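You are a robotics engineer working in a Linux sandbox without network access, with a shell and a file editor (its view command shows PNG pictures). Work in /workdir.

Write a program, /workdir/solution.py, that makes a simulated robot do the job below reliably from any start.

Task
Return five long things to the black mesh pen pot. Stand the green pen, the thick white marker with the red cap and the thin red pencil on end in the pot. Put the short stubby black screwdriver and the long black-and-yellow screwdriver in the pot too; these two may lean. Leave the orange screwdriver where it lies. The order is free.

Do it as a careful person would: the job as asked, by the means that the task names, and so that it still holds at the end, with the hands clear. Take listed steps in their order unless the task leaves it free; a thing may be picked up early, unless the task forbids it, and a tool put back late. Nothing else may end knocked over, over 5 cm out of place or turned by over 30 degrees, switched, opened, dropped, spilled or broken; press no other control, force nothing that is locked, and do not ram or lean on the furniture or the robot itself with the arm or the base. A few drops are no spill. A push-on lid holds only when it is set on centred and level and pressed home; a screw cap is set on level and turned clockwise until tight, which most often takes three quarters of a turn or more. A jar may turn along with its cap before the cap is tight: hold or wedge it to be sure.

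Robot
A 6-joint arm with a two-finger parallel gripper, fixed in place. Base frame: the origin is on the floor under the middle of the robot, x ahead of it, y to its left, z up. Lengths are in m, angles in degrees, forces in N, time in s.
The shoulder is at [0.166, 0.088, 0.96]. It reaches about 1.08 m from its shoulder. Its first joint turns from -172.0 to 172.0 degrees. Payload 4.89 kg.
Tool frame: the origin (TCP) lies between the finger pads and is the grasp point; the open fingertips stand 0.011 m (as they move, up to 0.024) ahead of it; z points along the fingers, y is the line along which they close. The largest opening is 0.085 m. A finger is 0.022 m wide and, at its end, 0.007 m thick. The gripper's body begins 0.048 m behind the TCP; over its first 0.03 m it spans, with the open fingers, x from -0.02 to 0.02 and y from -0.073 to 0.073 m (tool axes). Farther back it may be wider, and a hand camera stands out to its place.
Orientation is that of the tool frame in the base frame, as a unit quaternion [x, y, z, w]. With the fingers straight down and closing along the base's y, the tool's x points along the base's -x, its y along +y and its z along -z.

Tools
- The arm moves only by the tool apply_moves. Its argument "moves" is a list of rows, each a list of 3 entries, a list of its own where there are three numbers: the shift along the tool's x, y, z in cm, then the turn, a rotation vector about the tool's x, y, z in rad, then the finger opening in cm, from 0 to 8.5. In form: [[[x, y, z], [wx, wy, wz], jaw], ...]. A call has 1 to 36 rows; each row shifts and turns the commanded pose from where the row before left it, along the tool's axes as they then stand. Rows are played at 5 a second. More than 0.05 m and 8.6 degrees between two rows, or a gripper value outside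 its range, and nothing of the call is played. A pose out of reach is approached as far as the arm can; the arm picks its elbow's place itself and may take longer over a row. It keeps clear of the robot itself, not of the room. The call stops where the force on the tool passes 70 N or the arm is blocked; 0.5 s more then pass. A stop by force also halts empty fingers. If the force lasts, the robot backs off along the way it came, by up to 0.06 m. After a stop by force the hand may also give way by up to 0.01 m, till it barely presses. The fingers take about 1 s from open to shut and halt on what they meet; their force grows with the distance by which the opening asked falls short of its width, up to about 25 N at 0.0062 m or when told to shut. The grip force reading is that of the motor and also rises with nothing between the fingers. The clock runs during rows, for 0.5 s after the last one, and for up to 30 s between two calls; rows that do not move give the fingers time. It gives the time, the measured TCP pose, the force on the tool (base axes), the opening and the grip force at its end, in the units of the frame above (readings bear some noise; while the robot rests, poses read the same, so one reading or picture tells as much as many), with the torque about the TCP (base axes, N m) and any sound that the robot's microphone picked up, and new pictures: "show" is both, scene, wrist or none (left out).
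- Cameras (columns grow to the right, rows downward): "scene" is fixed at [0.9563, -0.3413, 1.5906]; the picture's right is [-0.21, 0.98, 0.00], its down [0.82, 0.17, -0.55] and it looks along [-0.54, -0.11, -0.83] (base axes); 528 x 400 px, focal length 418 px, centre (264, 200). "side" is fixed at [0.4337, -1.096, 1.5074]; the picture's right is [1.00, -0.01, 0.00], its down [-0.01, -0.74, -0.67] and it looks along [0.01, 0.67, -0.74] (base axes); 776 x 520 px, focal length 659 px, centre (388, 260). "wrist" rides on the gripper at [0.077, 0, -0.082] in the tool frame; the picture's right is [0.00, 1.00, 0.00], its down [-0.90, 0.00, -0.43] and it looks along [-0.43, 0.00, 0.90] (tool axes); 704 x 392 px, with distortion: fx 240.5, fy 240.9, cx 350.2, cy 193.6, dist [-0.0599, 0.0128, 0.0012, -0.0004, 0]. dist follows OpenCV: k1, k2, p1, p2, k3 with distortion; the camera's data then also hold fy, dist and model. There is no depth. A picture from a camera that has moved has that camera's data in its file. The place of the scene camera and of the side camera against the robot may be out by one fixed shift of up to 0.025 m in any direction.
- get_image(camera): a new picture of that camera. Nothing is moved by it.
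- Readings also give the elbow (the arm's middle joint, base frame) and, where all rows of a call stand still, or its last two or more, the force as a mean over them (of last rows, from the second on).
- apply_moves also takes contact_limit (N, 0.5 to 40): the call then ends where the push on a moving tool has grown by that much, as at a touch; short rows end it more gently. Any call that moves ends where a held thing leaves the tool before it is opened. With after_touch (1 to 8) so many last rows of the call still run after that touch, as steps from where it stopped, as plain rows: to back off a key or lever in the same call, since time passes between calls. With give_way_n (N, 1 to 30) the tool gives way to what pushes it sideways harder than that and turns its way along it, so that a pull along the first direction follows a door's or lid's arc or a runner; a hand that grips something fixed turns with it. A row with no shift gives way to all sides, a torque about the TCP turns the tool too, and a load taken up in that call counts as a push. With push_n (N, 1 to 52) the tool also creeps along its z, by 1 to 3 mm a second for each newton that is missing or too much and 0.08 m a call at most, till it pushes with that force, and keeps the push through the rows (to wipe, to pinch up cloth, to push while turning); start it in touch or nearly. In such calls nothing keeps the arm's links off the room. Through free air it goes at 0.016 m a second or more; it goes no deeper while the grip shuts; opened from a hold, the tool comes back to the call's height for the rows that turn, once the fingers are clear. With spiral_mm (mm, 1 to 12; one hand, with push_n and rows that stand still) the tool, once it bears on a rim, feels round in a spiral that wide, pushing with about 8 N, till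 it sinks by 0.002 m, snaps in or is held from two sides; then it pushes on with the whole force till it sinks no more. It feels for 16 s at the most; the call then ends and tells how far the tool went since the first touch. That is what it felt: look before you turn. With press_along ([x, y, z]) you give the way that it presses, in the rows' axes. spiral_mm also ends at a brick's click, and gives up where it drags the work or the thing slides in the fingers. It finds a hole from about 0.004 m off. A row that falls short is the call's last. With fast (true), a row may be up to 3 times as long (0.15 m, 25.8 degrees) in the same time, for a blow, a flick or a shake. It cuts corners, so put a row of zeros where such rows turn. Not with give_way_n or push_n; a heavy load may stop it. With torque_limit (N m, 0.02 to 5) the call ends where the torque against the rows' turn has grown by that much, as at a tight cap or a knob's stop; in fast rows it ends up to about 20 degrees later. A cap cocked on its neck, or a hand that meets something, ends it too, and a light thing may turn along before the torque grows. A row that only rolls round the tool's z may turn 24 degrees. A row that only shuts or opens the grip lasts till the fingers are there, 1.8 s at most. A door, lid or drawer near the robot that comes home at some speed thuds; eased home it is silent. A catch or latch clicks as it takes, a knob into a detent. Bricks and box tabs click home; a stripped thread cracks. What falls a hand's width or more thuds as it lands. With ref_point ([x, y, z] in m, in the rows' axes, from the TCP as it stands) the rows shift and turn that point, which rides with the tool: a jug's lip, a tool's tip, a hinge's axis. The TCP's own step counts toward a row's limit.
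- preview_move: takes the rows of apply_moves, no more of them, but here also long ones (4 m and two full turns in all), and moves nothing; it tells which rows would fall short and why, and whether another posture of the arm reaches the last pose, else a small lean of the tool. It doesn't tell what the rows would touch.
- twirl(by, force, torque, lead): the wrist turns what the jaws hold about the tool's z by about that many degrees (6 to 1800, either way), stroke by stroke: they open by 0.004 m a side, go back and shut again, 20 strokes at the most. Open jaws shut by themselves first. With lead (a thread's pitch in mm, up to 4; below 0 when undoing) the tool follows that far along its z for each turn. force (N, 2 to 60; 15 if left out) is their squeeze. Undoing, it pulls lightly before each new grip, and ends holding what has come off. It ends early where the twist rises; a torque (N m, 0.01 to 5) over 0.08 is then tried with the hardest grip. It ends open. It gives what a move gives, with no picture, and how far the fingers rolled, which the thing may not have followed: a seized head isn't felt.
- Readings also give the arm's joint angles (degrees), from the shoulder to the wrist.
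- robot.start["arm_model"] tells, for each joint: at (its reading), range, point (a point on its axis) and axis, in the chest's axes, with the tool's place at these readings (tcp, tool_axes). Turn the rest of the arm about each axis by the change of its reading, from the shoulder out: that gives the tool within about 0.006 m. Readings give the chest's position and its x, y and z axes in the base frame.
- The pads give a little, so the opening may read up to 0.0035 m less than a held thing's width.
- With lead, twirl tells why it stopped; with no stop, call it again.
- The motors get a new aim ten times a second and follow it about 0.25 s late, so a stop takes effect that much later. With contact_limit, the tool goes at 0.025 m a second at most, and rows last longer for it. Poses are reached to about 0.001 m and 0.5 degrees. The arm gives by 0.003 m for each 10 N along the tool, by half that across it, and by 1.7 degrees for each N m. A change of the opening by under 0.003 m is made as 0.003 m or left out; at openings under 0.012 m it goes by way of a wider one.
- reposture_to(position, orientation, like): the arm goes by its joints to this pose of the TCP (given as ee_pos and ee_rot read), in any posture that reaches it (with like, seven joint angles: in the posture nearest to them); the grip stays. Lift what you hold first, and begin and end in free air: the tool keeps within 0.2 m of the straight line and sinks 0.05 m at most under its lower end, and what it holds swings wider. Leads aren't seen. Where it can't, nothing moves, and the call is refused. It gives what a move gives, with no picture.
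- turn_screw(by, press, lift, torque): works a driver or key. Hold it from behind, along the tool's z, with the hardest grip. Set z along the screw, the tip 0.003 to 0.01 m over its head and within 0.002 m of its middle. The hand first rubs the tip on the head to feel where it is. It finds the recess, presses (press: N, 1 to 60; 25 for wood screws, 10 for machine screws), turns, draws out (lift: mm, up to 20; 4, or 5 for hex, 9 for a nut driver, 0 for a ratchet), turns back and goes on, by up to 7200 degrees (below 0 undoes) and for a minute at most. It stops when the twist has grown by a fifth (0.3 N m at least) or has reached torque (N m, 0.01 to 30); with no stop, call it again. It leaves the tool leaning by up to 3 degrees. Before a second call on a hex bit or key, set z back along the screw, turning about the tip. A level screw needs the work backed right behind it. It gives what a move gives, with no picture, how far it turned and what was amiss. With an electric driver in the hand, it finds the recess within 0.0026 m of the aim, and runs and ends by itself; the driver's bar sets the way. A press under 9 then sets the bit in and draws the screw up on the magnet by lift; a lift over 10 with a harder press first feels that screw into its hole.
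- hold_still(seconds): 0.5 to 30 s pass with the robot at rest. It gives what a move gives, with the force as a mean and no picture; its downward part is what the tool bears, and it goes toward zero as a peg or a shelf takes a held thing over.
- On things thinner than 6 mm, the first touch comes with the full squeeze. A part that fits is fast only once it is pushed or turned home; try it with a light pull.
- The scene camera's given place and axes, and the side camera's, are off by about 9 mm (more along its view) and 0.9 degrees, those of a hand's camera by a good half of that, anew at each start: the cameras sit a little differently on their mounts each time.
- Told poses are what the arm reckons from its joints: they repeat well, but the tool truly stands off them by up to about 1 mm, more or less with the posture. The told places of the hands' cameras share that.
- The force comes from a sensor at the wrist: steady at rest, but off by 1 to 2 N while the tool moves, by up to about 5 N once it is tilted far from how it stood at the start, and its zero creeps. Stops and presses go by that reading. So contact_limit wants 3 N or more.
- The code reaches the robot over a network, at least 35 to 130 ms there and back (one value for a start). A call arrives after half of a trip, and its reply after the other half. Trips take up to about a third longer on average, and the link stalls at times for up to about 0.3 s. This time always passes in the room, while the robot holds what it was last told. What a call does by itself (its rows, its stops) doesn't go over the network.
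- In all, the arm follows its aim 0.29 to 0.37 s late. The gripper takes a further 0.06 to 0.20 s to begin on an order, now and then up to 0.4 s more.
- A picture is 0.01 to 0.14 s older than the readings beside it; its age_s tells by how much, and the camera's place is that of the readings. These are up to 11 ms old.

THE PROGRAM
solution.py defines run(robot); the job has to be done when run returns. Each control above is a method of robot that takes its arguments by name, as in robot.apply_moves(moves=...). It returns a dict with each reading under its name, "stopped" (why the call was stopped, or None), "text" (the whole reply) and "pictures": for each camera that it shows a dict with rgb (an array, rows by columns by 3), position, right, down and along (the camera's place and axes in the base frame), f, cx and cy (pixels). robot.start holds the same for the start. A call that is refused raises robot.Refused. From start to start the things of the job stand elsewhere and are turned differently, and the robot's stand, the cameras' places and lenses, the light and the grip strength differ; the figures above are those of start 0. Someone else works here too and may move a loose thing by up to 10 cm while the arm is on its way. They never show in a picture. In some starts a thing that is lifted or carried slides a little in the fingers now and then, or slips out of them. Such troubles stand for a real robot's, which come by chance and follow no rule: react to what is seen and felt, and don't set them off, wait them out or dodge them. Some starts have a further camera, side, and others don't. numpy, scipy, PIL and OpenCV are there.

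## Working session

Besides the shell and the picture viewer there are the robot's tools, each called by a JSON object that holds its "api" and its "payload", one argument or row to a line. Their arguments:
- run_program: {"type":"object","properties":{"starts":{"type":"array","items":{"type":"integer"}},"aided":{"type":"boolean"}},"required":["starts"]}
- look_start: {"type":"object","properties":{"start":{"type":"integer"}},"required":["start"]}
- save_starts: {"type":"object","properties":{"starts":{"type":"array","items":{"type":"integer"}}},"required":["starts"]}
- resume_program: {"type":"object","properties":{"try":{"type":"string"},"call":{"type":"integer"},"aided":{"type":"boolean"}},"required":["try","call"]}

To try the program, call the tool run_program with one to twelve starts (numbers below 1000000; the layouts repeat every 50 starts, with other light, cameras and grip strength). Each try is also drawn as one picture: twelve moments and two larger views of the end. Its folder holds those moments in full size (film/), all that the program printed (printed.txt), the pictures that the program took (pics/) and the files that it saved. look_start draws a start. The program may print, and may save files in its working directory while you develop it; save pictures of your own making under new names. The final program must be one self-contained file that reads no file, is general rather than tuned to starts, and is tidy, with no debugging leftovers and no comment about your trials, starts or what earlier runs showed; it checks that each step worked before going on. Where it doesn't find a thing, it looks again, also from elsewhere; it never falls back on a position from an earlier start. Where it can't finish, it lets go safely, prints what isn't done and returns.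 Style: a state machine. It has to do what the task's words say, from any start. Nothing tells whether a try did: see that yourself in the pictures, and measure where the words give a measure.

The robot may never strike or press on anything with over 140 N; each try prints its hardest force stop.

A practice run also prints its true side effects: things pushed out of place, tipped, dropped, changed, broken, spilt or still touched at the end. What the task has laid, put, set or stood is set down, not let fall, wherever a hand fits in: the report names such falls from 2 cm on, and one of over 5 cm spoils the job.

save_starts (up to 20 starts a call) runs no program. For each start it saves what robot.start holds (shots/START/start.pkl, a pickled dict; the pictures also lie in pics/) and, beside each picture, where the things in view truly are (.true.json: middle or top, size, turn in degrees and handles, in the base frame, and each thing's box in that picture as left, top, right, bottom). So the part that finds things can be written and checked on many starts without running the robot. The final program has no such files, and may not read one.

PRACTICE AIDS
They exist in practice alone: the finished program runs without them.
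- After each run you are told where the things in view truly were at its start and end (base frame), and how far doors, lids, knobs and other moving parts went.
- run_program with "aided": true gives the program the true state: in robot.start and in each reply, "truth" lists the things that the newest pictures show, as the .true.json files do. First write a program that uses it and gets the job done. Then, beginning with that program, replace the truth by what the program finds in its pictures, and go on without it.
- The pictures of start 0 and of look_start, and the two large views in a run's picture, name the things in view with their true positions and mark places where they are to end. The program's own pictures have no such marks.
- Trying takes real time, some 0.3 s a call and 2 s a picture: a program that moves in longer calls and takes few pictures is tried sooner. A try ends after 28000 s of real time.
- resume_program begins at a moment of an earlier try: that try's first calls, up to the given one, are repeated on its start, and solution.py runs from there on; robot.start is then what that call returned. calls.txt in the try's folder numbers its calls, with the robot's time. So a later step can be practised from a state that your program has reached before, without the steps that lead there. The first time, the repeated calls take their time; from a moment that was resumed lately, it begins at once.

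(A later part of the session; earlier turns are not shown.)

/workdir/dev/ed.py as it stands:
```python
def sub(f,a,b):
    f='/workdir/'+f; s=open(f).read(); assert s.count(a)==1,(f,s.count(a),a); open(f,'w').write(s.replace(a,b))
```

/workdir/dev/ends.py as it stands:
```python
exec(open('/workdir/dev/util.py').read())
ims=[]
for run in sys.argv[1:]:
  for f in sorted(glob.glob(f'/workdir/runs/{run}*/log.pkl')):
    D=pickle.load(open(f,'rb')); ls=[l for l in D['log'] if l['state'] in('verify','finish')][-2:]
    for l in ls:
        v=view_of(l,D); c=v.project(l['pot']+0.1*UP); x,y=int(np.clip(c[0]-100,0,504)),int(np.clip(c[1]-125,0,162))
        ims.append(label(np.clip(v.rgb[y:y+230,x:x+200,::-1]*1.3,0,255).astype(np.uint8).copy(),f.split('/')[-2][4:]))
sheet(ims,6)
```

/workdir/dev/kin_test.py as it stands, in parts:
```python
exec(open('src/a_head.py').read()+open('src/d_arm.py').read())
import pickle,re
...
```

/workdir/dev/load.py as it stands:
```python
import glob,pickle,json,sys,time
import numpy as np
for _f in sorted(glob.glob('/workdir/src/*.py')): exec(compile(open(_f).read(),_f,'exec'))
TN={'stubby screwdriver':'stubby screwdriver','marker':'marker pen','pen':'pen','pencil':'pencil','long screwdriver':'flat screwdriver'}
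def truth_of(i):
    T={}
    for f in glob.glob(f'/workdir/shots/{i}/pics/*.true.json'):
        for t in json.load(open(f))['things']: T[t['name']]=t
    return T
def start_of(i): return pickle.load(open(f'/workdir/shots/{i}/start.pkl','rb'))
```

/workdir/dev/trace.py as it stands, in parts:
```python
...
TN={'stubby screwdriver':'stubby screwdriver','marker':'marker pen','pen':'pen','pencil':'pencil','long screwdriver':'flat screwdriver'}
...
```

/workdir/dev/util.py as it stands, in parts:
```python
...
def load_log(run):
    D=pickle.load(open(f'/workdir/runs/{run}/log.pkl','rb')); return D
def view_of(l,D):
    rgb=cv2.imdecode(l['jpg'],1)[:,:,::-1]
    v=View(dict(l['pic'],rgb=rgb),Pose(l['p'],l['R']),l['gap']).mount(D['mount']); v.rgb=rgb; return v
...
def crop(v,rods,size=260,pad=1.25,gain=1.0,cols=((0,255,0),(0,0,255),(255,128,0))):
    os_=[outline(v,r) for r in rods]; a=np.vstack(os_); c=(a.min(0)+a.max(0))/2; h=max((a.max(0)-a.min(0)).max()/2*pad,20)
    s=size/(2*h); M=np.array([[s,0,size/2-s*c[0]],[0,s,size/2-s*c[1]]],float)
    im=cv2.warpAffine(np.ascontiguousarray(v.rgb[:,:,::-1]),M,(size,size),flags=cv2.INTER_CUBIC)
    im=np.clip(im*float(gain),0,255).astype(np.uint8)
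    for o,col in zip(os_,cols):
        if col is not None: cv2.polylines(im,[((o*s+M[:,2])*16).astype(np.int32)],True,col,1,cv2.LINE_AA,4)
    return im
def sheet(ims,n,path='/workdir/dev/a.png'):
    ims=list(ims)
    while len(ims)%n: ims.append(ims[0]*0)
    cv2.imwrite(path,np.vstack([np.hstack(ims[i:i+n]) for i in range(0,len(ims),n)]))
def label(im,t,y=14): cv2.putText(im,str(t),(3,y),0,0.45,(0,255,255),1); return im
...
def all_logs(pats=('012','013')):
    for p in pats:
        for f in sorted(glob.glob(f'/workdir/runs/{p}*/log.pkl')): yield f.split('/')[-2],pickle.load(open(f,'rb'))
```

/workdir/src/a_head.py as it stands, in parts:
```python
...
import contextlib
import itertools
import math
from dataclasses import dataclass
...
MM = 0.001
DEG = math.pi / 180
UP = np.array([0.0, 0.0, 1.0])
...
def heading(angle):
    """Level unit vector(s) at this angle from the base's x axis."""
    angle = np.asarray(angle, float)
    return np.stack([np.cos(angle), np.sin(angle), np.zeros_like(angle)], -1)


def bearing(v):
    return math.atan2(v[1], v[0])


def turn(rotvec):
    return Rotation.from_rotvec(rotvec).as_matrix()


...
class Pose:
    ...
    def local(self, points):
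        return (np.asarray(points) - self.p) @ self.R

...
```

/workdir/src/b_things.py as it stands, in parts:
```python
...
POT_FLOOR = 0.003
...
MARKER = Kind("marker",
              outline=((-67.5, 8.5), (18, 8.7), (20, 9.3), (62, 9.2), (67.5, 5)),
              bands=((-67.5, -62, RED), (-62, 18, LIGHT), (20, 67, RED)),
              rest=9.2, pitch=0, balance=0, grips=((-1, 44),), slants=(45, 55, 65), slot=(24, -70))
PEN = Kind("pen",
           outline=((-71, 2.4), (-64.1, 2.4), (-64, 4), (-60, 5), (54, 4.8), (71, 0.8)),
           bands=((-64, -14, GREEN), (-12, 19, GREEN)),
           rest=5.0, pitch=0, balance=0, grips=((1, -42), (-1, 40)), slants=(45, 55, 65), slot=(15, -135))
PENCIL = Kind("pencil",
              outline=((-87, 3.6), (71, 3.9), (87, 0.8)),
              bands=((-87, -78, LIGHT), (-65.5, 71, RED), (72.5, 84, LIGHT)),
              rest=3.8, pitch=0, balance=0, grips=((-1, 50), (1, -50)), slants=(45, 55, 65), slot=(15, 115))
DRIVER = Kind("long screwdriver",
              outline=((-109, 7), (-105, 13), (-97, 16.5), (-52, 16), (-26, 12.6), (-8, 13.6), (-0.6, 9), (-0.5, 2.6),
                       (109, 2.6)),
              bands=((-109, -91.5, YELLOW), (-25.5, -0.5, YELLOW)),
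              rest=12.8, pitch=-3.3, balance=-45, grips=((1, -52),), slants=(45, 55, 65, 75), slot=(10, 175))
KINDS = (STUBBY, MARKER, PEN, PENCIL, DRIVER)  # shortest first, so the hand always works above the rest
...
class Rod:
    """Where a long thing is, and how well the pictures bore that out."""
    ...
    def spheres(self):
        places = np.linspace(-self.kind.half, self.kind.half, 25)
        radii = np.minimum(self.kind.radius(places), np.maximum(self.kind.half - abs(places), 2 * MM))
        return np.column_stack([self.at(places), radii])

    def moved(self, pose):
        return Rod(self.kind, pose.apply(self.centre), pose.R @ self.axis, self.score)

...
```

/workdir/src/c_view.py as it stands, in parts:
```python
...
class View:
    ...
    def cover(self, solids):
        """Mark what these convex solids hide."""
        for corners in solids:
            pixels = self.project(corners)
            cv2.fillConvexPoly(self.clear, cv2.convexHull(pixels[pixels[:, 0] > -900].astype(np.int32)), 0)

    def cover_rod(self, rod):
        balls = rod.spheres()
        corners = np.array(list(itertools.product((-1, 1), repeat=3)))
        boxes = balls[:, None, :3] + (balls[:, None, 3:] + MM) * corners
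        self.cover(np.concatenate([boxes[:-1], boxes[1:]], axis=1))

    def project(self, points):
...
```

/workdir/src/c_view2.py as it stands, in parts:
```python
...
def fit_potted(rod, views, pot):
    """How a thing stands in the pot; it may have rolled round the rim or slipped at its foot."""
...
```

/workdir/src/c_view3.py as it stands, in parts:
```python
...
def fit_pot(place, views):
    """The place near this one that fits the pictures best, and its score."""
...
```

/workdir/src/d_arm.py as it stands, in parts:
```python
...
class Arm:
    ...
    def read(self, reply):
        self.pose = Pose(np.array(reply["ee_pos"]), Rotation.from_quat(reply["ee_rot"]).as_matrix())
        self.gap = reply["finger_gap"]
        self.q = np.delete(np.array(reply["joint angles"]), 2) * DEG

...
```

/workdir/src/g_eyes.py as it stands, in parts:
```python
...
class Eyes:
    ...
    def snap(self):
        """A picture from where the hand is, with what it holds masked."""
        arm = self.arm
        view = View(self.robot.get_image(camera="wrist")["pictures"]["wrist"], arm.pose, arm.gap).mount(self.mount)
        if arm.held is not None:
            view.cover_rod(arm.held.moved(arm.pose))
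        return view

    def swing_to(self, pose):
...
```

{"api": "run_program", "payload": {
  "starts": [13,15,16,17,18,19],
  "aided": true
}}

```text
start 13: the program ran to its end; ended at 437 s after 207 calls; force stops 0; side effects: none; picture: runs/015_start13/film.png
truly, at the start (base frame, m): pen middle [0.608, -0.471, 0.755], turned 44.0 degrees; pen pot middle [0.294, -0.763, 0.799], turned -12.0 degrees; marker pen middle [0.781, -0.496, 0.759], turned 142.0 degrees; pencil middle [0.339, -0.476, 0.754], turned 178.0 degrees; stubby screwdriver middle [0.46, -0.405, 0.766], turned 103.0 degrees; flat screwdriver middle [0.422, -0.779, 0.765], turned 91.0 degrees
truly, at the end (base frame, m): pen middle [0.286, -0.735, 0.819], turned -154.0 degrees; pen pot middle [0.293, -0.761, 0.799], turned -13.0 degrees; marker pen middle [0.271, -0.764, 0.821], turned -77.0 degrees; pencil middle [0.314, -0.739, 0.837], turned -143.0 degrees; stubby screwdriver middle [0.301, -0.767, 0.801], turned 116.0 degrees; flat screwdriver middle [0.265, -0.733, 0.857], turned -29.0 degrees; blue backup stick middle [0.587, -0.825, 0.754], turned -70.0 degrees; memory card middle [0.648, -0.728, 0.751], turned -140.0 degrees; memory card middle [0.654, -0.778, 0.751], turned 162.0 degrees; orange rescue stick middle [0.577, -0.872, 0.754], turned -105.0 degrees; spare drive middle [0.65, -0.838, 0.751], turned -156.0 degrees; brass spacer middle [0.665, -0.882, 0.753], turned -20.0 degrees; brass spacer middle [0.643, -0.897, 0.753], turned -75.0 degrees; brass spacer middle [0.628, -0.925, 0.753], turned -118.0 degrees; brass spacer middle [0.662, -0.912, 0.753], turned -160.0 degrees; white data plug at the switch middle [0.515, -0.976, 0.765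], turned -180.0 degrees
truly, parts that move: right arrow key slides from 0 (shut) to 2 (open) mm: -0 at the start, -0 to -0 on the way, -0 at the end; down arrow key slides from 0 (shut) to 2 (open) mm: -0 at the start, -0 to -0 on the way, -0 at the end; left arrow key slides from 0 (shut) to 2 (open) mm: -0 at the start, -0 to -0 on the way, -0 at the end; up arrow key slides from 0 (shut) to 2 (open) mm: -0 at the start, -0 to -0 on the way, -0 at the end; right Ctrl key slides from 0 (shut) to 2 (open) mm: -0 at the start, -0 to -0 on the way, -0 at the end; right Shift key slides from 0 (shut) to 2 (open) mm: -0 at the start, -0 to -0 on the way, -0 at the end; Alt Gr key slides from 0 (shut) to 2 (open) mm: -0 at the start, -0 to -0 on the way, -0 at the end; parts scale tare button slides from 0 (shut) to 2 (open) mm: -0 at the start, -0 to -0 on the way, -0 at the end
Not sure: the pen went into the pot, but shows neither there nor on the bench.
Not sure: the pencil went into the pot, but shows neither there nor on the bench.

start 15: the program ran to its end; ended at 584 s after 279 calls; force stops 0; side effects: none; picture: runs/015_start15/film.png
truly, at the start (base frame, m): pen middle [0.441, 0.879, 0.755], turned 107.0 degrees; pen pot middle [0.667, 0.249, 0.799], turned 72.0 degrees; marker pen middle [0.459, 0.647, 0.759], turned 99.0 degrees; pencil middle [0.4, 0.373, 0.754], turned 84.0 degrees; stubby screwdriver middle [0.398, 0.151, 0.766], turned 169.0 degrees; flat screwdriver middle [0.535, 0.25, 0.765], turned -90.0 degrees
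truly, at the end (base frame, m): pen middle [0.639, 0.237, 0.824], turned 24.0 degrees; pen pot middle [0.663, 0.249, 0.799], turned 68.0 degrees; marker pen middle [0.663, 0.228, 0.821], turned 109.0 degrees; pencil middle [0.649, 0.276, 0.839], turned 108.0 degrees; stubby screwdriver middle [0.667, 0.267, 0.8], turned 137.0 degrees; flat screwdriver middle [0.625, 0.249, 0.858], turned -18.0 degrees; blue backup stick middle [0.725, 0.537, 0.754], turned 20.0 degrees; orange rescue stick middle [0.772, 0.527, 0.754], turned -15.0 degrees; cross screwdriver middle [0.885, 0.288, 0.765], turned -4.0 degrees; parts scale middle [0.67, 0.09, 0.759], turned -90.0 degrees; white data plug at the switch middle [0.876, 0.465, 0.765], turned -90.0 degrees; memory card middle [0.628, 0.598, 0.751], turned -50.0 degrees; pliers middle [0.852, 0.151, 0.758], turned -102.0 degrees; memory card middle [0.678, 0.604, 0.751], turned -108.0 degrees; red power slider middle [0.94, 0.4, 0.783], slid to 0.011 (shut 0.0, open 0.011); spare drive middle [0.738, 0.6, 0.751], turned -66.0 degrees
truly, parts that move: left arrow key slides from 0 (shut) to 2 (open) mm: -0 at the start, -0 to -0 on the way, -0 at the end; Alt Gr key slides from 0 (shut) to 2 (open) mm: -0 at the start, -0 to -0 on the way, -0 at the end; right Ctrl key slides from 0 (shut) to 2 (open) mm: -0 at the start, -0 to -0 on the way, -0 at the end; down arrow key slides from 0 (shut) to 2 (open) mm: -0 at the start, -0 to -0 on the way, -0 at the end; right arrow key slides from 0 (shut) to 2 (open) mm: -0 at the start, -0 to -0 on the way, -0 at the end; space bar slides from 0 (shut) to 2 (open) mm: -0 at the start, -0 to -0 on the way, -0 at the end; up arrow key slides from 0 (shut) to 2 (open) mm: -0 at the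 start, -0 to -0 on the way, -0 at the end; Comma key slides from 0 (shut) to 2 (open) mm: -0 at the start, -0 to -0 on the way, -0 at the end
straighten: the fingers missed the pen

start 16: the program ran to its end; ended at 372 s after 189 calls; force stops 0; side effects: none; picture: runs/015_start16/film.png
truly, at the start (base frame, m): pen middle [0.706, -0.362, 0.755], turned -157.0 degrees; pen pot middle [0.272, -0.719, 0.799], turned 99.0 degrees; marker pen middle [0.735, -0.46, 0.759], turned -144.0 degrees; pencil middle [0.465, -0.479, 0.754], turned 9.0 degrees; stubby screwdriver middle [0.512, -0.384, 0.766], turned 85.0 degrees; flat screwdriver middle [0.345, -0.634, 0.765], turned 1.0 degrees
truly, at the end (base frame, m): pen middle [0.249, -0.703, 0.824], turned 136.0 degrees; pen pot middle [0.272, -0.719, 0.799], turned 100.0 degrees; marker pen middle [0.249, -0.73, 0.821], turned -78.0 degrees; pencil middle [0.293, -0.696, 0.839], turned 47.0 degrees; stubby screwdriver middle [0.278, -0.729, 0.801], turned 113.0 degrees; flat screwdriver middle [0.268, -0.68, 0.858], turned -95.0 degrees; memory card middle [0.598, -0.678, 0.751], turned -140.0 degrees; memory card middle [0.604, -0.728, 0.751], turned 162.0 degrees; blue backup stick middle [0.537, -0.775, 0.754], turned -70.0 degrees; spare drive middle [0.6, -0.788, 0.751], turned -156.0 degrees; orange rescue stick middle [0.527, -0.822, 0.754], turned -105.0 degrees; brass spacer middle [0.615, -0.832, 0.753], turned -20.0 degrees; brass spacer middle [0.593, -0.847, 0.753], turned -75.0 degrees; brass spacer middle [0.612, -0.862, 0.753], turned -160.0 degrees; brass spacer middle [0.578, -0.875, 0.753], turned -118.0 degrees; right arrow key middle [0.84, -0.743, 0.762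], slid to -0.0 (shut 0.0, open 0.002)
truly, parts that move: left arrow key slides from 0 (shut) to 2 (open) mm: -0 at the start, -0 to -0 on the way, -0 at the end; down arrow key slides from 0 (shut) to 2 (open) mm: -0 at the start, -0 to -0 on the way, -0 at the end; right Ctrl key slides from 0 (shut) to 2 (open) mm: -0 at the start, -0 to -0 on the way, -0 at the end; right arrow key slides from 0 (shut) to 2 (open) mm: -0 at the start, -0 to -0 on the way, -0 at the end; Alt Gr key slides from 0 (shut) to 2 (open) mm: -0 at the start, -0 to -0 on the way, -0 at the end; up arrow key slides from 0 (shut) to 2 (open) mm: -0 at the start, -0 to -0 on the way, -0 at the end; Slash key slides from 0 (shut) to 2 (open) mm: -0 at the start, -0 to -0 on the way, -0 at the end; full stop key slides from 0 (shut) to 2 (open) mm: -0 at the start, -0 to -0 on the way, -0 at the end
Not sure: the pen went into the pot, but shows neither there nor on the bench.

start 17: the program ran to its end; ended at 376 s after 195 calls; force stops 0; side effects: none; picture: runs/015_start17/film.png
truly, at the start (base frame, m): pen middle [0.68, -0.512, 0.755], turned 131.0 degrees; pen pot middle [0.281, -0.801, 0.799], turned 42.0 degrees; marker pen middle [0.524, -0.52, 0.759], turned -140.0 degrees; pencil middle [0.373, -0.379, 0.754], turned 136.0 degrees; stubby screwdriver middle [0.328, -0.552, 0.766], turned -44.0 degrees; flat screwdriver middle [0.467, -0.655, 0.765], turned -171.0 degrees; parts scale tare button middle [0.035, -0.684, 0.769], slid to -0.0 (shut 0.0, open 0.002); parts scale middle [0.09, -0.77, 0.759], turned 180.0 degrees; nut middle [-0.098, -0.698, 0.768], turned -180.0 degrees
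truly, at the end (base frame, m): pen middle [0.258, -0.784, 0.824], turned 138.0 degrees; pen pot middle [0.281, -0.801, 0.799], turned 42.0 degrees; marker pen middle [0.259, -0.81, 0.821], turned -78.0 degrees; pencil middle [0.308, -0.785, 0.839], turned -148.0 degrees; stubby screwdriver middle [0.289, -0.81, 0.801], turned 112.0 degrees; flat screwdriver middle [0.279, -0.762, 0.858], turned -86.0 degrees; memory card middle [0.598, -0.728, 0.751], turned -140.0 degrees; memory card middle [0.604, -0.778, 0.751], turned 162.0 degrees; blue backup stick middle [0.537, -0.825, 0.754], turned -70.0 degrees; spare drive middle [0.6, -0.838, 0.751], turned -156.0 degrees; orange rescue stick middle [0.527, -0.872, 0.754], turned -105.0 degrees; brass spacer middle [0.615, -0.882, 0.753], turned -20.0 degrees; brass spacer middle [0.593, -0.897, 0.753], turned -75.0 degrees; brass spacer middle [0.612, -0.912, 0.753], turned -160.0 degrees; brass spacer middle [0.578, -0.925, 0.753], turned -118.0 degrees; white data plug at the switch middle [0.465, -0.976, 0.765], turned -180.0 degrees
truly, parts that move: parts scale tare button slides from 0 (shut) to 2 (open) mm: -0 at the start, -0 to -0 on the way, -0 at the end; Alt Gr key slides from 0 (shut) to 2 (open) mm: -0 at the start, -0 to -0 on the way, -0 at the end; right Shift key slides from 0 (shut) to 2 (open) mm: -0 at the start, -0 to -0 on the way, -0 at the end; Enter key slides from 0 (shut) to 2 (open) mm: -0 at the start, -0 to -0 on the way, -0 at the end; Backspace key slides from 0 (shut) to 2 (open) mm: -0 at the start, -0 to -0 on the way, -0 at the end; left arrow key slides from 0 (shut) to 2 (open) mm: -0 at the start, -0 to -0 on the way, -0 at the end; down arrow key slides from 0 (shut) to 2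 (open) mm: -0 at the start, -0 to -0 on the way, -0 at the end; right Ctrl key slides from 0 (shut) to 2 (open) mm: -0 at the start, -0 to -0 on the way, -0 at the end
Not sure: the pen went into the pot, but shows neither there nor on the bench.

start 18: the program ran to its end; ended at 625 s after 282 calls; force stops 0; side effects: none; picture: runs/015_start18/film.png
truly, at the start (base frame, m): pen middle [0.862, -0.372, 0.755], turned 53.0 degrees; pen pot middle [0.337, -0.757, 0.799], turned -174.0 degrees; marker pen middle [0.825, -0.473, 0.759], turned 8.0 degrees; pencil middle [0.601, -0.381, 0.754], turned 72.0 degrees; stubby screwdriver middle [0.39, -0.534, 0.766], turned 104.0 degrees; flat screwdriver middle [0.403, -0.637, 0.765], turned 12.0 degrees
truly, at the end (base frame, m): pen middle [0.316, -0.737, 0.82], turned -24.0 degrees; pen pot middle [0.331, -0.754, 0.799], turned -178.0 degrees; marker pen middle [0.326, -0.726, 0.822], turned -16.0 degrees; pencil middle [0.357, -0.737, 0.839], turned 28.0 degrees; stubby screwdriver middle [0.338, -0.76, 0.801], turned 112.0 degrees; flat screwdriver middle [0.296, -0.742, 0.858], turned 2.0 degrees; memory card middle [0.698, -0.728, 0.751], turned -140.0 degrees; memory card middle [0.704, -0.778, 0.751], turned 162.0 degrees; blue backup stick middle [0.637, -0.825, 0.754], turned -70.0 degrees; spare drive middle [0.7, -0.838, 0.751], turned -156.0 degrees; orange rescue stick middle [0.627, -0.872, 0.754], turned -105.0 degrees; brass spacer middle [0.715, -0.882, 0.753], turned -20.0 degrees; brass spacer middle [0.693, -0.897, 0.753], turned -75.0 degrees; brass spacer middle [0.678, -0.925, 0.753], turned -118.0 degrees; right arrow key middle [0.94, -0.793, 0.762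], slid to -0.0 (shut 0.0, open 0.002); down arrow key middle [0.956, -0.782, 0.762], slid to -0.0 (shut 0.0, open 0.002)
truly, parts that move: Alt Gr key slides from 0 (shut) to 2 (open) mm: -0 at the start, -0 to -0 on the way, -0 at the end; space bar slides from 0 (shut) to 2 (open) mm: -0 at the start, -0 to -0 on the way, -0 at the end; right Ctrl key slides from 0 (shut) to 2 (open) mm: -0 at the start, -0 to -0 on the way, -0 at the end; Alt key slides from 0 (shut) to 2 (open) mm: -0 at the start, -0 to -0 on the way, -0 at the end; M key slides from 0 (shut) to 2 (open) mm: -0 at the start, -0 to -0 on the way, -0 at the end; N key slides from 0 (shut) to 2 (open) mm: -0 at the start, -0 to -0 on the way, -0 at the end; Comma key slides from 0 (shut) to 2 (open) mm: -0 at the start, -0 to -0 on the way, -0 at the end; B key slides from 0 (shut) to 2 (open) mm: -0 at the start, -0 to -0 on the way, -0 at the end
insert: the long screwdriver didn't get to the bottom of the pot
insert: the long screwdriver didn't get to the bottom of the pot
insert: the long screwdriver didn't get to the bottom of the pot
Not sure: the pen went into the pot, but shows neither there nor on the bench.

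start 19: the program ran to its end; ended at 538 s after 276 calls; force stops 0; side effects: none; picture: runs/015_start19/film.png
truly, at the start (base frame, m): pen middle [0.575, -0.456, 0.755], turned 123.0 degrees; pen pot middle [0.406, -0.709, 0.799], turned -33.0 degrees; marker pen middle [0.75, -0.39, 0.759], turned 109.0 degrees; pencil middle [0.521, -0.595, 0.754], turned -18.0 degrees; stubby screwdriver middle [0.474, -0.399, 0.766], turned -84.0 degrees; flat screwdriver middle [0.29, -0.592, 0.765], turned 99.0 degrees
truly, at the end (base frame, m): pen middle [0.401, -0.713, 0.813], turned 131.0 degrees; pen pot middle [0.404, -0.705, 0.799], turned -34.0 degrees; marker pen middle [0.38, -0.712, 0.821], turned -89.0 degrees; pencil middle [0.406, -0.673, 0.839], turned -92.0 degrees; stubby screwdriver middle [0.424, -0.704, 0.8], turned 52.0 degrees; flat screwdriver middle [0.385, -0.671, 0.858], turned -69.0 degrees; blue backup stick middle [0.587, -0.775, 0.754], turned -70.0 degrees; orange rescue stick middle [0.577, -0.822, 0.754], turned -105.0 degrees; memory card middle [0.654, -0.728, 0.751], turned 162.0 degrees; spare drive middle [0.65, -0.788, 0.751], turned -156.0 degrees; memory card middle [0.648, -0.678, 0.751], turned -140.0 degrees; brass spacer middle [0.643, -0.847, 0.753], turned -75.0 degrees; white data plug at the switch middle [0.515, -0.926, 0.765], turned -180.0 degrees; brass spacer middle [0.628, -0.875, 0.753], turned -118.0 degrees; brass spacer middle [0.665, -0.832, 0.753], turned -20.0 degrees; brass spacer middle [0.662, -0.862, 0.753], turned -160.0 degrees
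truly, parts that move: right arrow key slides from 0 (shut) to 2 (open) mm: -0 at the start, -0 to -0 on the way, -0 at the end; down arrow key slides from 0 (shut) to 2 (open) mm: -0 at the start, -0 to -0 on the way, -0 at the end; right Ctrl key slides from 0 (shut) to 2 (open) mm: -0 at the start, -0 to -0 on the way, -0 at the end; right Shift key slides from 0 (shut) to 2 (open) mm: -0 at the start, -0 to -0 on the way, -0 at the end; Alt Gr key slides from 0 (shut) to 2 (open) mm: -0 at the start, -0 to -0 on the way, -0 at the end; Slash key slides from 0 (shut) to 2 (open) mm: -0 at the start, -0 to -0 on the way, -0 at the end; left arrow key slides from 0 (shut) to 2 (open) mm: -0 at the start, -0 to -0 on the way, -0 at the end; up arrow key slides from 0 (shut) to 2 (open) mm: -0 at the start, -0 to -0 on the way, -0 at the end
carry: stopped in row 7: the held thing left the tool; the commanded pose is now the measured one
take: stopped in row 5: the held thing left the tool; the commanded pose is now the measured one
take: stopped in row 5: the held thing left the tool; the commanded pose is now the measured one
Not sure: the pen went into the pot, but shows neither there nor on the bench.
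```

```bash
cd /workdir; cat > dev/pots2.py <<'E'
import sys,glob,re
for run in sys.argv[1:]:
  for f in sorted(glob.glob(f'/workdir/runs/{run}*/trace.txt')):
    print('==',f.split('/')[-2]); cur=''; kind=''; lastn=None
    for l in open(f):
        w=l.split()
        if len(w)<4: continue
        if w[2]=='approach' and w[4:5]==['end']: kind='%s e%s s%s'%(w[3],w[5],w[7])
        if w[2]=='straighten': kind='STR '+' '.join(w[3:8])
        if w[2]=='carry' and w[3]=='slot':
            if cur: print(cur)
            cur='%s r%s az%s h%s'%(kind,w[5],w[7],w[9])
        if w[2]=='insert' and w[3]=='touch': cur+=' z%s'%re.findall(r'-?\d+',l.split('foot')[1])[2]
        if w[2]=='verify' and w[3] in('mark','pen','pncl','drvr'): cur+=' |%s %s %s/%s@%s'%(w[3][:2],w[4][1:],w[6],w[-1],w[8])
    print(cur)
E
python3 dev/pots2.py 015; python3 dev/ends.py 015
```

```text
== 015_start13
stub e-1 s35 r10 az25 h20 z-1
mark e-1 s55 r24 az-85 h0 z3 |ma .59 1/0@23
pen e1 s45 r15 az-150 h0 z-1 |ma .46 1/0@39 |pe .48 8/8@-167
pncl e1 s45 r15 az145 h0 z-2 |ma .45 1/0@-165 |pe .49 10/9@169 |pn .40 13/11@149
drvr e1 s45 r10 az220 h0 z1 |ma .46 1/0@60 |pe .17 22/15@110 |pn .30 17/12@120 |dr .49 14/8@-142
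== 015_start15
stub e-1 s35 r10 az25 h20 z4
mark e-1 s65 r24 az-100 h0 z3 |ma .71 1/0@24
pen e1 s45 r15 az-165 h0 z6 |ma .43 20/18@11 |pe .36 34/28@2 |ma .67 26/27@-6 |pe .49 32/31@-6
STR slant 45 place 48 gap r24 az-100 h0 z3 |pe .33 32/29@-8 |ma .66 1/0@4
STR slant 45 place -51 gap r15 az-165 h0 z-1 |ma .51 1/0@-22 |pe .50 10/10@-172
pncl e-1 s45 r15 az145 h0 z2 |ma .41 2/0@-90 |pe .50 10/10@-171 |pn .44 7/8@142
drvr e1 s45 r10 az160 h40 z1 |ma .59 2/0@-3 |pe .29 10/10@-174 |pn .52 30/26@36 |dr .35 14/5@156
STR slant 45 place 61 gap r15 az100 h-60 z0 |ma .57 1/0@0 |pe .33 10/10@-169 |dr .42 13/5@167 |pn .51 9/6@94
== 015_start16
stub e-1 s40 r10 az25 h20 z4
mark e-1 s45 r24 az-70 h0 z4 |ma .54 1/0@-65
pen e-1 s45 r15 az-135 h0 z4 |ma .55 1/0@143 |pe .44 9/7@-139
pncl e-1 s45 r15 az130 h0 z1 |ma .54 2/0@145 |pe .44 9/7@-136 |pn .61 9/6@127
drvr e1 s45 r10 az175 h0 z4 |ma .53 1/0@-8 |pe .30 8/7@-136 |pn .47 10/6@127 |dr .36 12/10@176
== 015_start17
stub e-1 s35 r10 az25 h20 z3
mark e-1 s45 r24 az-70 h0 z3 |ma .57 1/0@-123
pen e-1 s45 r15 az-135 h0 z2 |ma .53 1/0@149 |pe .45 8/6@-143
pncl e1 s45 r15 az115 h0 z-1 |ma .52 2/0@-178 |pe .46 8/6@-142 |pn .58 8/4@115
drvr e1 s45 r10 az175 h0 z1 |ma .44 0/0@-116 |pe .28 9/6@-138 |pn .56 10/4@117 |dr .52 12/9@-178
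== 015_start18
stub e-1 s35 r10 az25 h20 z4
mark e-1 s45 r24 az-175 h0 z10 |ma .63 0/0@-180
pen e1 s45 r15 az-120 h60 z4 |ma .62 1/0@74 |pe .39 31/27@34
STR slant 45 place -45 gap r15 az-120 h40 z7 |ma .63 1/1@41 |pe .35 7/3@-120
pncl e-1 s45 r15 az115 h0 z4 |ma .59 1/1@56 |pe .31 7/3@-125 |pn .61 11/6@109
drvr e1 s45 r10 az145 h0 z31
drvr e1 s45 r10 az220 h0 z26
drvr e1 s45 r10 az85 h0 z51
drvr e1 s45 r10 az250 h0 z1 |ma .64 2/1@108 |pe .17 20/12@-113 |pn .48 10/6@105 |dr .35 16/2@-113
== 015_start19
stub e-1 s35 r10 az25 h20 z1
mark e-1 s45 r24 az-85 h0 z3 |ma .53 1/0@-103
pen e1 s55 r15 az-150 h0 z3 |ma .39 1/0@55 |pe .48 1/0@-27
pncl e1 s45 r15 az160 h0 z0 |ma .49 2/1@11 |pe .38 33/27@12 |pn .56 9/8@158
STR slant 45 place -51 gap r15 az-135 h0 z4 |ma .39 2/0@32 |pn .54 8/8@166 |pe .38 4/2@-66
drvr e1 s45 r10 az190 h60 z-1 |ma .46 2/0@19 |pn .43 9/9@156 |pe .24 35/29@24 |dr .35 11/8@-166
```

```bash
cd /workdir && cat > dev/pots3.py <<'E'
exec(open('/workdir/dev/util.py').read())
base=np.array([0.166,0.088,0])
for name,D in all_logs(sys.argv[1:]):
    print('==',name); last=None
    for l in D['log']:
        if l['state'] not in('verify','insert') or 'pen pot' not in l['truth']: continue
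        T=l['truth']; pot=np.array(T['pen pot']['centre']); ah=bearing(pot-base)-8*DEG; R=turn(-ah*UP)
        s=''
        for k in KINDS:
            t=T.get(TN[k.name])
            if t and np.linalg.norm((t['centre']-pot)[:2])<0.07:
                d=R@(t['centre']-pot)*1000; s+=' %s %2.0f@%4.0f y%4.0f'%(k.name[:4],np.hypot(*d[:2]),bearing(d)/DEG,(t['yaw']-ah/DEG+180)%360-180)+('^' if d[2]>90 else ' ')
        if s!=last and l['state']=='verify' and (prev!='verify'): print(s,' pot',np.round((pot-l['pot'])[:2]*1000))
        last=s; prev=l['state']
E
python3 dev/pots3.py 015_start19 015_start15 015_start18 015_start17; grep -A12 "pen end" runs/015_start19/trace.txt | cut -c1-110 | head -30
```

```text
== 015_start19
 stub  9@  46 y-155   pot [ 1. -2.]
 stub  9@  46 y-155  mark 25@ -85 y -22   pot [ 1. -3.]
 stub  9@  46 y-155  mark 25@ -85 y  -6  pen 30@-142 y-171   pot [ 1. -1.]
 stub  9@  49 y-156  mark 25@ -82 y -47  pen 11@ -42 y-160  penc 32@ 168 y -11   pot [ 0. -1.]
 stub  9@  49 y-156  mark 24@ -84 y  -8  pen 31@-132 y 154  penc 32@ 168 y -11   pot [ 0. -2.]
 stub 20@  84 y 133  mark 25@ -82 y  -8  pen  9@ -29 y-148  penc 32@ 168 y -11  long 39@-160 y  12   pot [-0.  0.]
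== 015_start15
 stub 12@  39 y-162   pot [ 1. -0.]
 stub 11@  39 y-161  mark 24@-102 y  39   pot [ 1. -1.]
 stub 14@  41 y-174  mark 22@ -43 y  20  pen  4@  35 y-175   pot [ 1. -1.]
 stub 18@  64 y 131  mark 21@ -97 y  99  pen  9@  80 y 175   pot [ 1. -1.]
 stub 19@  68 y 128  mark 20@-100 y  99  pen 27@-163 y  13   pot [ 1. -2.]
 stub 19@  68 y 128  mark 20@-100 y  99  pen 26@-165 y  12  penc 32@ 148 y 146   pot [ 1. -1.]
 stub 17@  67 y 130  mark 21@-100 y  98  pen 27@-163 y  14  penc 26@  94 y  39  long 38@ 170 y -28   pot [ 1. -0.]
 stub 18@  68 y 127  mark 21@-100 y  99  pen 27@-163 y  14  penc 30@ 107 y  98  long 38@ 170 y -28   pot [ 1. -0.]
== 015_start18
 stub 10@  50 y-156   pot [-2. -3.]
 stub 10@  50 y-156  mark 28@-169 y  14   pot [-1. -2.]
 stub 10@  50 y-156  mark 28@-169 y  14  pen 13@ -30 y-137   pot [-1. -3.]
 stub 10@  50 y-155  mark 28@-169 y  15  pen 27@-117 y  68   pot [-2. -3.]
 stub 10@  50 y-155  mark 28@-169 y  15  pen 27@-117 y  68  penc 32@ 125 y 120   pot [-2. -3.]
 stub  9@  46 y-161  mark 28@-173 y  71  pen 23@-142 y  63  penc 31@ 120 y 115  long 37@-112 y  89   pot [-6. -1.]
== 015_start17
 stub 12@  42 y-157   pot [-1.  0.]
 stub 12@  42 y-157  mark 24@ -67 y   7   pot [-1.  0.]
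 stub 12@  42 y-157  mark 24@ -67 y  13  pen 29@-126 y-131   pot [-0.  1.]
 stub 12@  42 y-157  mark 24@ -67 y  13  pen 29@-126 y-131  penc 31@ 121 y -57   pot [-0.  1.]
 stub 12@  42 y-157  mark 24@ -67 y  13  pen 29@-126 y-131  penc 31@ 121 y -57  long 39@-176 y   5   pot [-0.  0.]
 100   190 approach pen end 1 slant 55 potting 1 -> take
 102   195 take       touch dz -2.2 F [-1.4, 0.8, 3.1]
 105   199 take     TROUBLE pen Trouble('stopped in row 5: the held thing left the tool; the commanded pose is
 113   208 search   locate pen 0.67 [ 0.572 -0.453] err 4 -1 0 yaw 0
 115   210 approach locate pen 0.69 [ 0.572 -0.454] err 3 -1 0 yaw 0
 118   215 approach locate pen 0.85 [ 0.573 -0.454] err 3 -1 0 yaw 0
 119   216 approach pen end 1 slant 55 potting 1 -> take
 121   221 take       touch dz -2.6 F [-0.7, 0.5, 2.7]
 124   225 take     slant 55 place -42 gap 11.2
 126   228 carry    locate_pot ok 0.58 err [-1.  2.]
 126   228 carry    slot r 15 az -150 hand 0 -> insert
 129   233 insert   pot_strayed ok 0.00 err [-1.  2.]
 131   240 insert     touch foot [-12.  11.   3.] F [2.2, -3.0, -0.1]
 131   240 insert   -> release
 140   254 verify   locate_pot ok 0.58 err [-2.  1.]
 140   254 verify     stub 0.46 lean 3 az 43 err 2 -1 -0 yaw -153 true 7
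 140   254 verify     mark 0.39 lean 1 az 55 err 3 2 -2 yaw 70 true 0
 140   254 verify     pen 0.48 lean 1 az -27 err 1 -0 1 yaw -27 true 0
 142   262 approach locate pncl 0.57 [ 0.521 -0.594] err -1 1 1 yaw -0
```

```bash
cd /workdir && cat > /tmp/t.py <<'E'
exec(open('/workdir/dev/util.py').read())
ims=[]
for name,D in all_logs(['014_start13','015']):
    for l in D['log']:
        if l['state']!='insert' or l['kind']!='pen' or l['n']>330: continue
        v=view_of(l,D); rod=Rod(PEN,*l['held']).moved(v.tool)
        if rod.spheres()[:,2].min()-l['pot'][2]<0.05: continue
        t=l['truth']['pen']; d=(v.tool.local(t['centre'])-l['held'][0])*1000
        c=crop(v,[rod],size=260,gain=1.5)[:,60:200].copy()
        label(c,name[4:]+' %d'%l['n']); label(c,'y%.0f g%.1f'%(d[1],l['gap']*1000),250); ims.append(c)
sheet(ims,11)
E
python3 /tmp/t.py
```

```text
(no output)
```

View /workdir/dev/a.png

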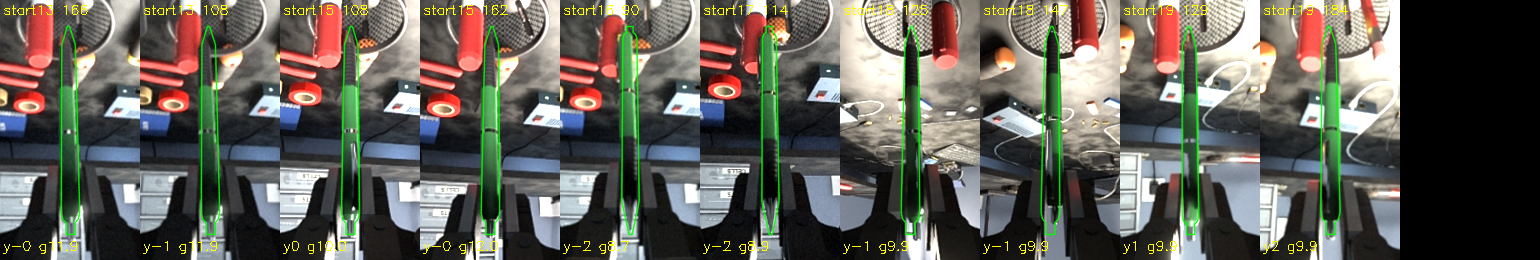

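```bash
cd /workdir && cat > /tmp/t.py <<'E'
exec(open('/workdir/dev/util.py').read())
ims=[]
for run,ns in (('015_start19',(138,140)),('015_start19',range(186,197)),('015_start17',range(120,128))):
    D=load_log(run)
    for l in D['log']:
        if l['n'] in ns and l['state']=='verify':
            v=view_of(l,D); c=v.project(l['pot']+0.07*UP); M=np.array([[-2.2,0,130+2.2*c[0]],[0,-2.2,200+2.2*c[1]]],float)
            im=cv2.warpAffine(np.ascontiguousarray(v.rgb[:,:,::-1]),M,(260,400),flags=cv2.INTER_CUBIC)
            ims.append(label(np.clip(im*1.4,0,255).astype(np.uint8),run[4:]+' %d'%l['n'])); print(l['truth']['pen'])
sheet(ims,6)
E
python3 /tmp/t.py | cut -c1-170
```

```text
{'name': 'pen', 'centre': [0.384, -0.687, 0.829], 'size': [0.142, 0.012, 0.01], 'yaw': 108.0, 'tilt': 90, 'foot_top_z': [0.758, 0.9]}
{'name': 'pen', 'centre': [0.384, -0.687, 0.829], 'size': [0.142, 0.012, 0.01], 'yaw': 108.0, 'tilt': 90, 'foot_top_z': [0.758, 0.9]}
{'name': 'pen', 'centre': [0.379, -0.69, 0.829], 'size': [0.142, 0.012, 0.01], 'yaw': 73.0, 'tilt': 92, 'foot_top_z': [0.758, 0.9]}
{'name': 'pen', 'centre': [0.379, -0.69, 0.829], 'size': [0.142, 0.012, 0.01], 'yaw': 73.0, 'tilt': 92, 'foot_top_z': [0.758, 0.9]}
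{'name': 'pen', 'centre': [0.258, -0.784, 0.824], 'size': [0.142, 0.012, 0.01], 'yaw': 138.0, 'tilt': 96, 'foot_top_z': [0.753, 0.896]}
{'name': 'pen', 'centre': [0.258, -0.784, 0.824], 'size': [0.142, 0.012, 0.01], 'yaw': 138.0, 'tilt': 96, 'foot_top_z': [0.753, 0.896]}
```

View /workdir/dev/a.png

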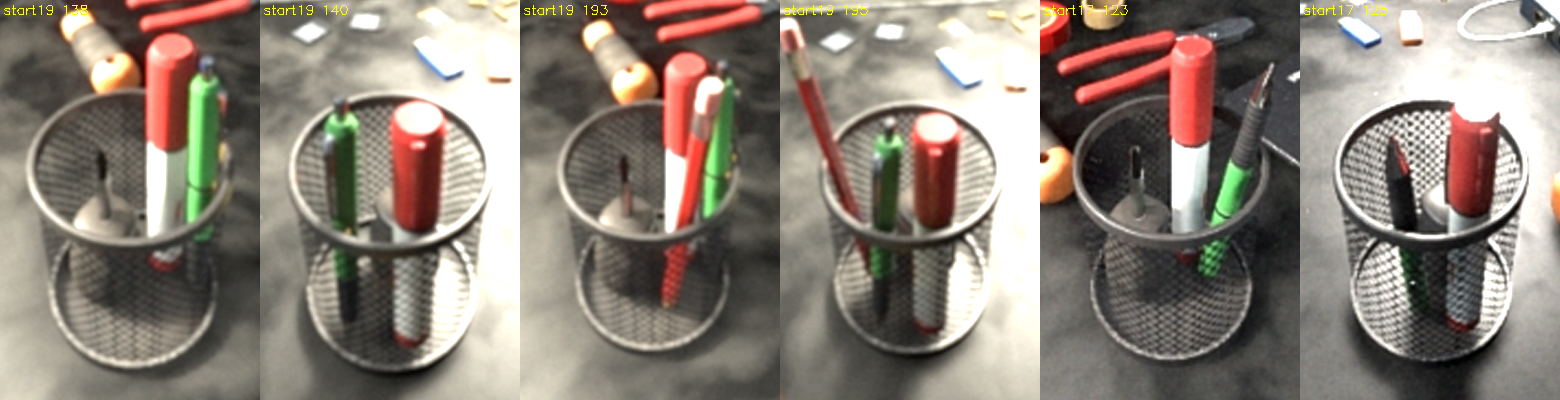

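```bash
cd /workdir && grep -h "verify     stub" runs/015_start*/trace.txt | awk '{print $5,$7,$9,$11,$12,$13}' | uniq; grep -h "slot r" runs/015_start18/trace.txt | head -3
cat > dev/t_potted.py <<'E'
exec(open('/workdir/dev/util.py').read())
import collections
def cases(pats):
    for name,D in all_logs(pats):
        grp=[]
        for l in D['log']+[dict(state='')]:
            if l['state']=='verify': grp.append(l)
            elif grp: yield name,D,grp[:5]; grp=[]
if __name__=='__main__':
    neg=collections.defaultdict(list); pos=collections.defaultdict(list)
    for name,D,g in cases(sys.argv[1:]):
        l=g[1]; vs=[view_of(x,D) for x in g[:2]]; pot,sc=fit_pot(l['pot'],vs)
        for k in KINDS[1:]:
            t=l['truth'].get(TN[k.name])
            if k.name in l['potted']:
                r=Rod(k,*l['potted'][k.name]); f=fit_potted(r,vs,pot); e=np.linalg.norm(f.centre-t['centre'])*1000 if t else -1
                pos[k.name].append((round(f.score,2),round(e)))
            else: neg[k.name].append(round(fit_potted(Rod(k,pot+(k.half+POT_FLOOR)*UP+0.015*heading(1.0),-k.grips[0][0]*UP),vs,pot).score,2))
    for k in KINDS[1:]: print(k.name,'pos',sorted(pos[k.name])[:8],'worst err',sorted(pos[k.name],key=lambda x:-x[1])[:4],'neg',sorted(neg[k.name])[-4:])
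E
python3 dev/t_potted.py 015
```

```text
0.39 4 41 0 -1 -2
0.39 4 41 0 -1 -1
0.39 4 41 0 -1 -0
0.39 4 41 0 -2 -1
0.39 4 41 0 -1 -1
0.36 7 51 4 -1 2
0.36 7 51 5 -2 1
0.36 7 51 4 -1 4
0.36 7 51 4 -3 8
0.36 7 51 5 -8 8
0.36 7 51 4 -9 9
0.36 7 51 5 -8 8
0.36 7 51 4 -9 9
0.35 2 -86 3 6 5
0.35 2 -85 3 6 4
0.35 2 -86 3 5 5
0.30 2 -162 3 1 5
0.30 2 -162 3 2 5
0.30 2 -162 3 1 4
0.36 10 50 2 0 6
0.36 10 51 2 -0 6
0.36 10 51 2 0 6
0.36 10 51 2 1 6
0.46 3 43 2 0 -0
0.46 3 43 2 -1 -0
0.46 3 43 2 -0 -0
0.46 3 43 2 -1 0
0.46 3 43 2 -11 8
  51   114 carry    slot r 10 az 25 hand 20 -> insert
  96   208 carry    slot r 24 az -175 hand 0 -> insert
 122   261 carry    slot r 15 az -120 hand 60 -> insert
marker pos [(0.35, 3), (0.39, 2), (0.39, 4), (0.41, 3), (0.41, 6), (0.42, 2), (0.43, 4), (0.44, 3)] worst err [(0.41, 6), (0.59, 5), (0.59, 5), (0.46, 4)] neg [0.21, 0.23, 0.26, 0.28]
pen pos [(0.2, 9), (0.2, 19), (0.21, 2), (0.22, 11), (0.25, 10), (0.27, 1), (0.28, 5), (0.3, 1)] worst err [(0.2, 19), (0.22, 11), (0.25, 10), (0.2, 9)] neg [0.05, 0.05, 0.06, 0.06]
pencil pos [(0.22, 17), (0.31, 0), (0.31, 3), (0.4, 1), (0.44, 5), (0.49, 6), (0.53, 3), (0.54, 2)] worst err [(0.22, 17), (0.49, 6), (0.44, 5), (0.65, 3)] neg [0.24, 0.24, 0.24, 0.25]
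long screwdriver pos [(0.25, 2), (0.37, 3), (0.41, 1), (0.47, 4), (0.47, 7), (0.54, 3), (0.58, 5)] worst err [(0.47, 7), (0.58, 5), (0.47, 4), (0.54, 3)] neg [0.12, 0.13, 0.13, 0.14]
```

```bash
cd /workdir && python3 - <<'E'
exec(open('/workdir/dev/ed.py').read())
f='src/c_view.py'
sub(f,'''    def cover_rod(self, rod):
        balls = rod.spheres()
        corners = np.array(list(itertools.product((-1, 1), repeat=3)))
        boxes = balls[:, None, :3] + (balls[:, None, 3:] + MM) * corners
        self.cover(np.concatenate([boxes[:-1], boxes[1:]], axis=1))
''','''    def without(self, rod):
        """This view with a thing masked."""
        view, balls = copy.copy(self), rod.spheres()
        rings = balls[:, None, :3] + (balls[:, None, 3:] + MM) * heading(np.arange(8) * 45 * DEG) @ self.camera.R.T
        view.clear = self.clear.copy()
        view.cover(np.concatenate([rings[:-1], rings[1:]], axis=1))
        return view
''')
sub('src/a_head.py',"import itertools\n","import copy\nimport itertools\n")
sub('src/g_eyes.py','''        if arm.held is not None:
            view.cover_rod(arm.held.moved(arm.pose))
        return view
''','''        return view if arm.held is None else view.without(arm.held.moved(arm.pose))
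''')
E
cat > dev/t_potted.py <<'E'
exec(open('/workdir/dev/util.py').read())
import collections
def cases(pats):
    for name,D in all_logs(pats):
        grp=[]
        for l in D['log']+[dict(state='')]:
            if l['state']=='verify': grp.append(l)
            elif grp: yield name,D,grp[:5]; grp=[]
if __name__=='__main__':
    neg=collections.defaultdict(list); pos=collections.defaultdict(list)
    for name,D,g in cases(sys.argv[2:]):
        l=g[1]; vs=[view_of(x,D) for x in g[:int(sys.argv[1])]]; pot,sc=fit_pot(l['pot'],vs)
        for k in (DRIVER,MARKER,PENCIL,PEN):
            t=l['truth'].get(TN[k.name])
            if k.name in l['potted']:
                r=Rod(k,*l['potted'][k.name]); f=fit_potted(r,vs,pot); e=np.linalg.norm(f.centre-t['centre'])*1000 if t else -1
                pos[k.name].append((round(f.score,2),round(e)))
                if k in(DRIVER,MARKER): vs=[v.without(f) for v in vs]
            else: neg[k.name].append(round(fit_potted(Rod(k,pot+(k.half+POT_FLOOR)*UP+0.015*heading(1.0),-k.grips[0][0]*UP),vs,pot).score,2))
    for k in KINDS[1:]: print(k.name,'pos',sorted(pos[k.name])[:8],'worst err',sorted(pos[k.name],key=lambda x:-x[1])[:4],'neg',sorted(neg[k.name])[-4:])
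E
python3 dev/t_potted.py 2 015 & python3 dev/t_potted.py 5 015 > /tmp/o5; wait; cat /tmp/o5
```

```text
marker pos [(0.35, 5), (0.39, 2), (0.39, 4), (0.41, 3), (0.41, 4), (0.41, 6), (0.43, 4), (0.45, 3)] worst err [(0.41, 6), (0.59, 5), (0.55, 5), (0.57, 5)] neg [0.21, 0.23, 0.26, 0.28]
pen pos [(0.14, 2), (0.17, 10), (0.18, 4), (0.23, 2), (0.27, 5), (0.32, 5), (0.38, 1), (0.42, 1)] worst err [(0.17, 10), (0.51, 5), (0.27, 5), (0.32, 5)] neg [0.06, 0.06, 0.07, 0.08]
pencil pos [(0.26, 8), (0.31, 2), (0.42, 10), (0.56, 2), (0.56, 4), (0.58, 2), (0.6, 2), (0.63, 2)] worst err [(0.42, 10), (0.26, 8), (0.64, 7), (0.65, 6)] neg [0.2, 0.21, 0.22, 0.23]
long screwdriver pos [(0.25, 2), (0.37, 3), (0.41, 1), (0.47, 4), (0.47, 7), (0.54, 3), (0.58, 5)] worst err [(0.47, 7), (0.58, 5), (0.47, 4), (0.54, 3)] neg [0.12, 0.13, 0.13, 0.14]
marker pos [(0.31, 2), (0.39, 2), (0.39, 4), (0.41, 2), (0.41, 6), (0.45, 3), (0.46, 4), (0.49, 3)] worst err [(0.41, 6), (0.59, 5), (0.46, 4), (0.66, 4)] neg [0.21, 0.23, 0.26, 0.28]
pen pos [(0.23, 12), (0.31, 21), (0.32, 5), (0.37, 4), (0.38, 1), (0.4, 9), (0.42, 1), (0.42, 1)] worst err [(0.31, 21), (0.23, 12), (0.4, 9), (0.32, 5)] neg [0.06, 0.06, 0.07, 0.08]
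pencil pos [(0.31, 2), (0.42, 10), (0.56, 2), (0.58, 1), (0.58, 1), (0.58, 2), (0.6, 1), (0.62, 2)] worst err [(0.42, 10), (0.71, 3), (0.67, 3), (0.67, 3)] neg [0.19, 0.2, 0.21, 0.22]
long screwdriver pos [(0.35, 3), (0.35, 3), (0.35, 3), (0.35, 3), (0.41, 4), (0.48, 3), (0.52, 5)] worst err [(0.52, 5), (0.41, 4), (0.48, 3), (0.35, 3)] neg [0.12, 0.13, 0.13, 0.14]
```

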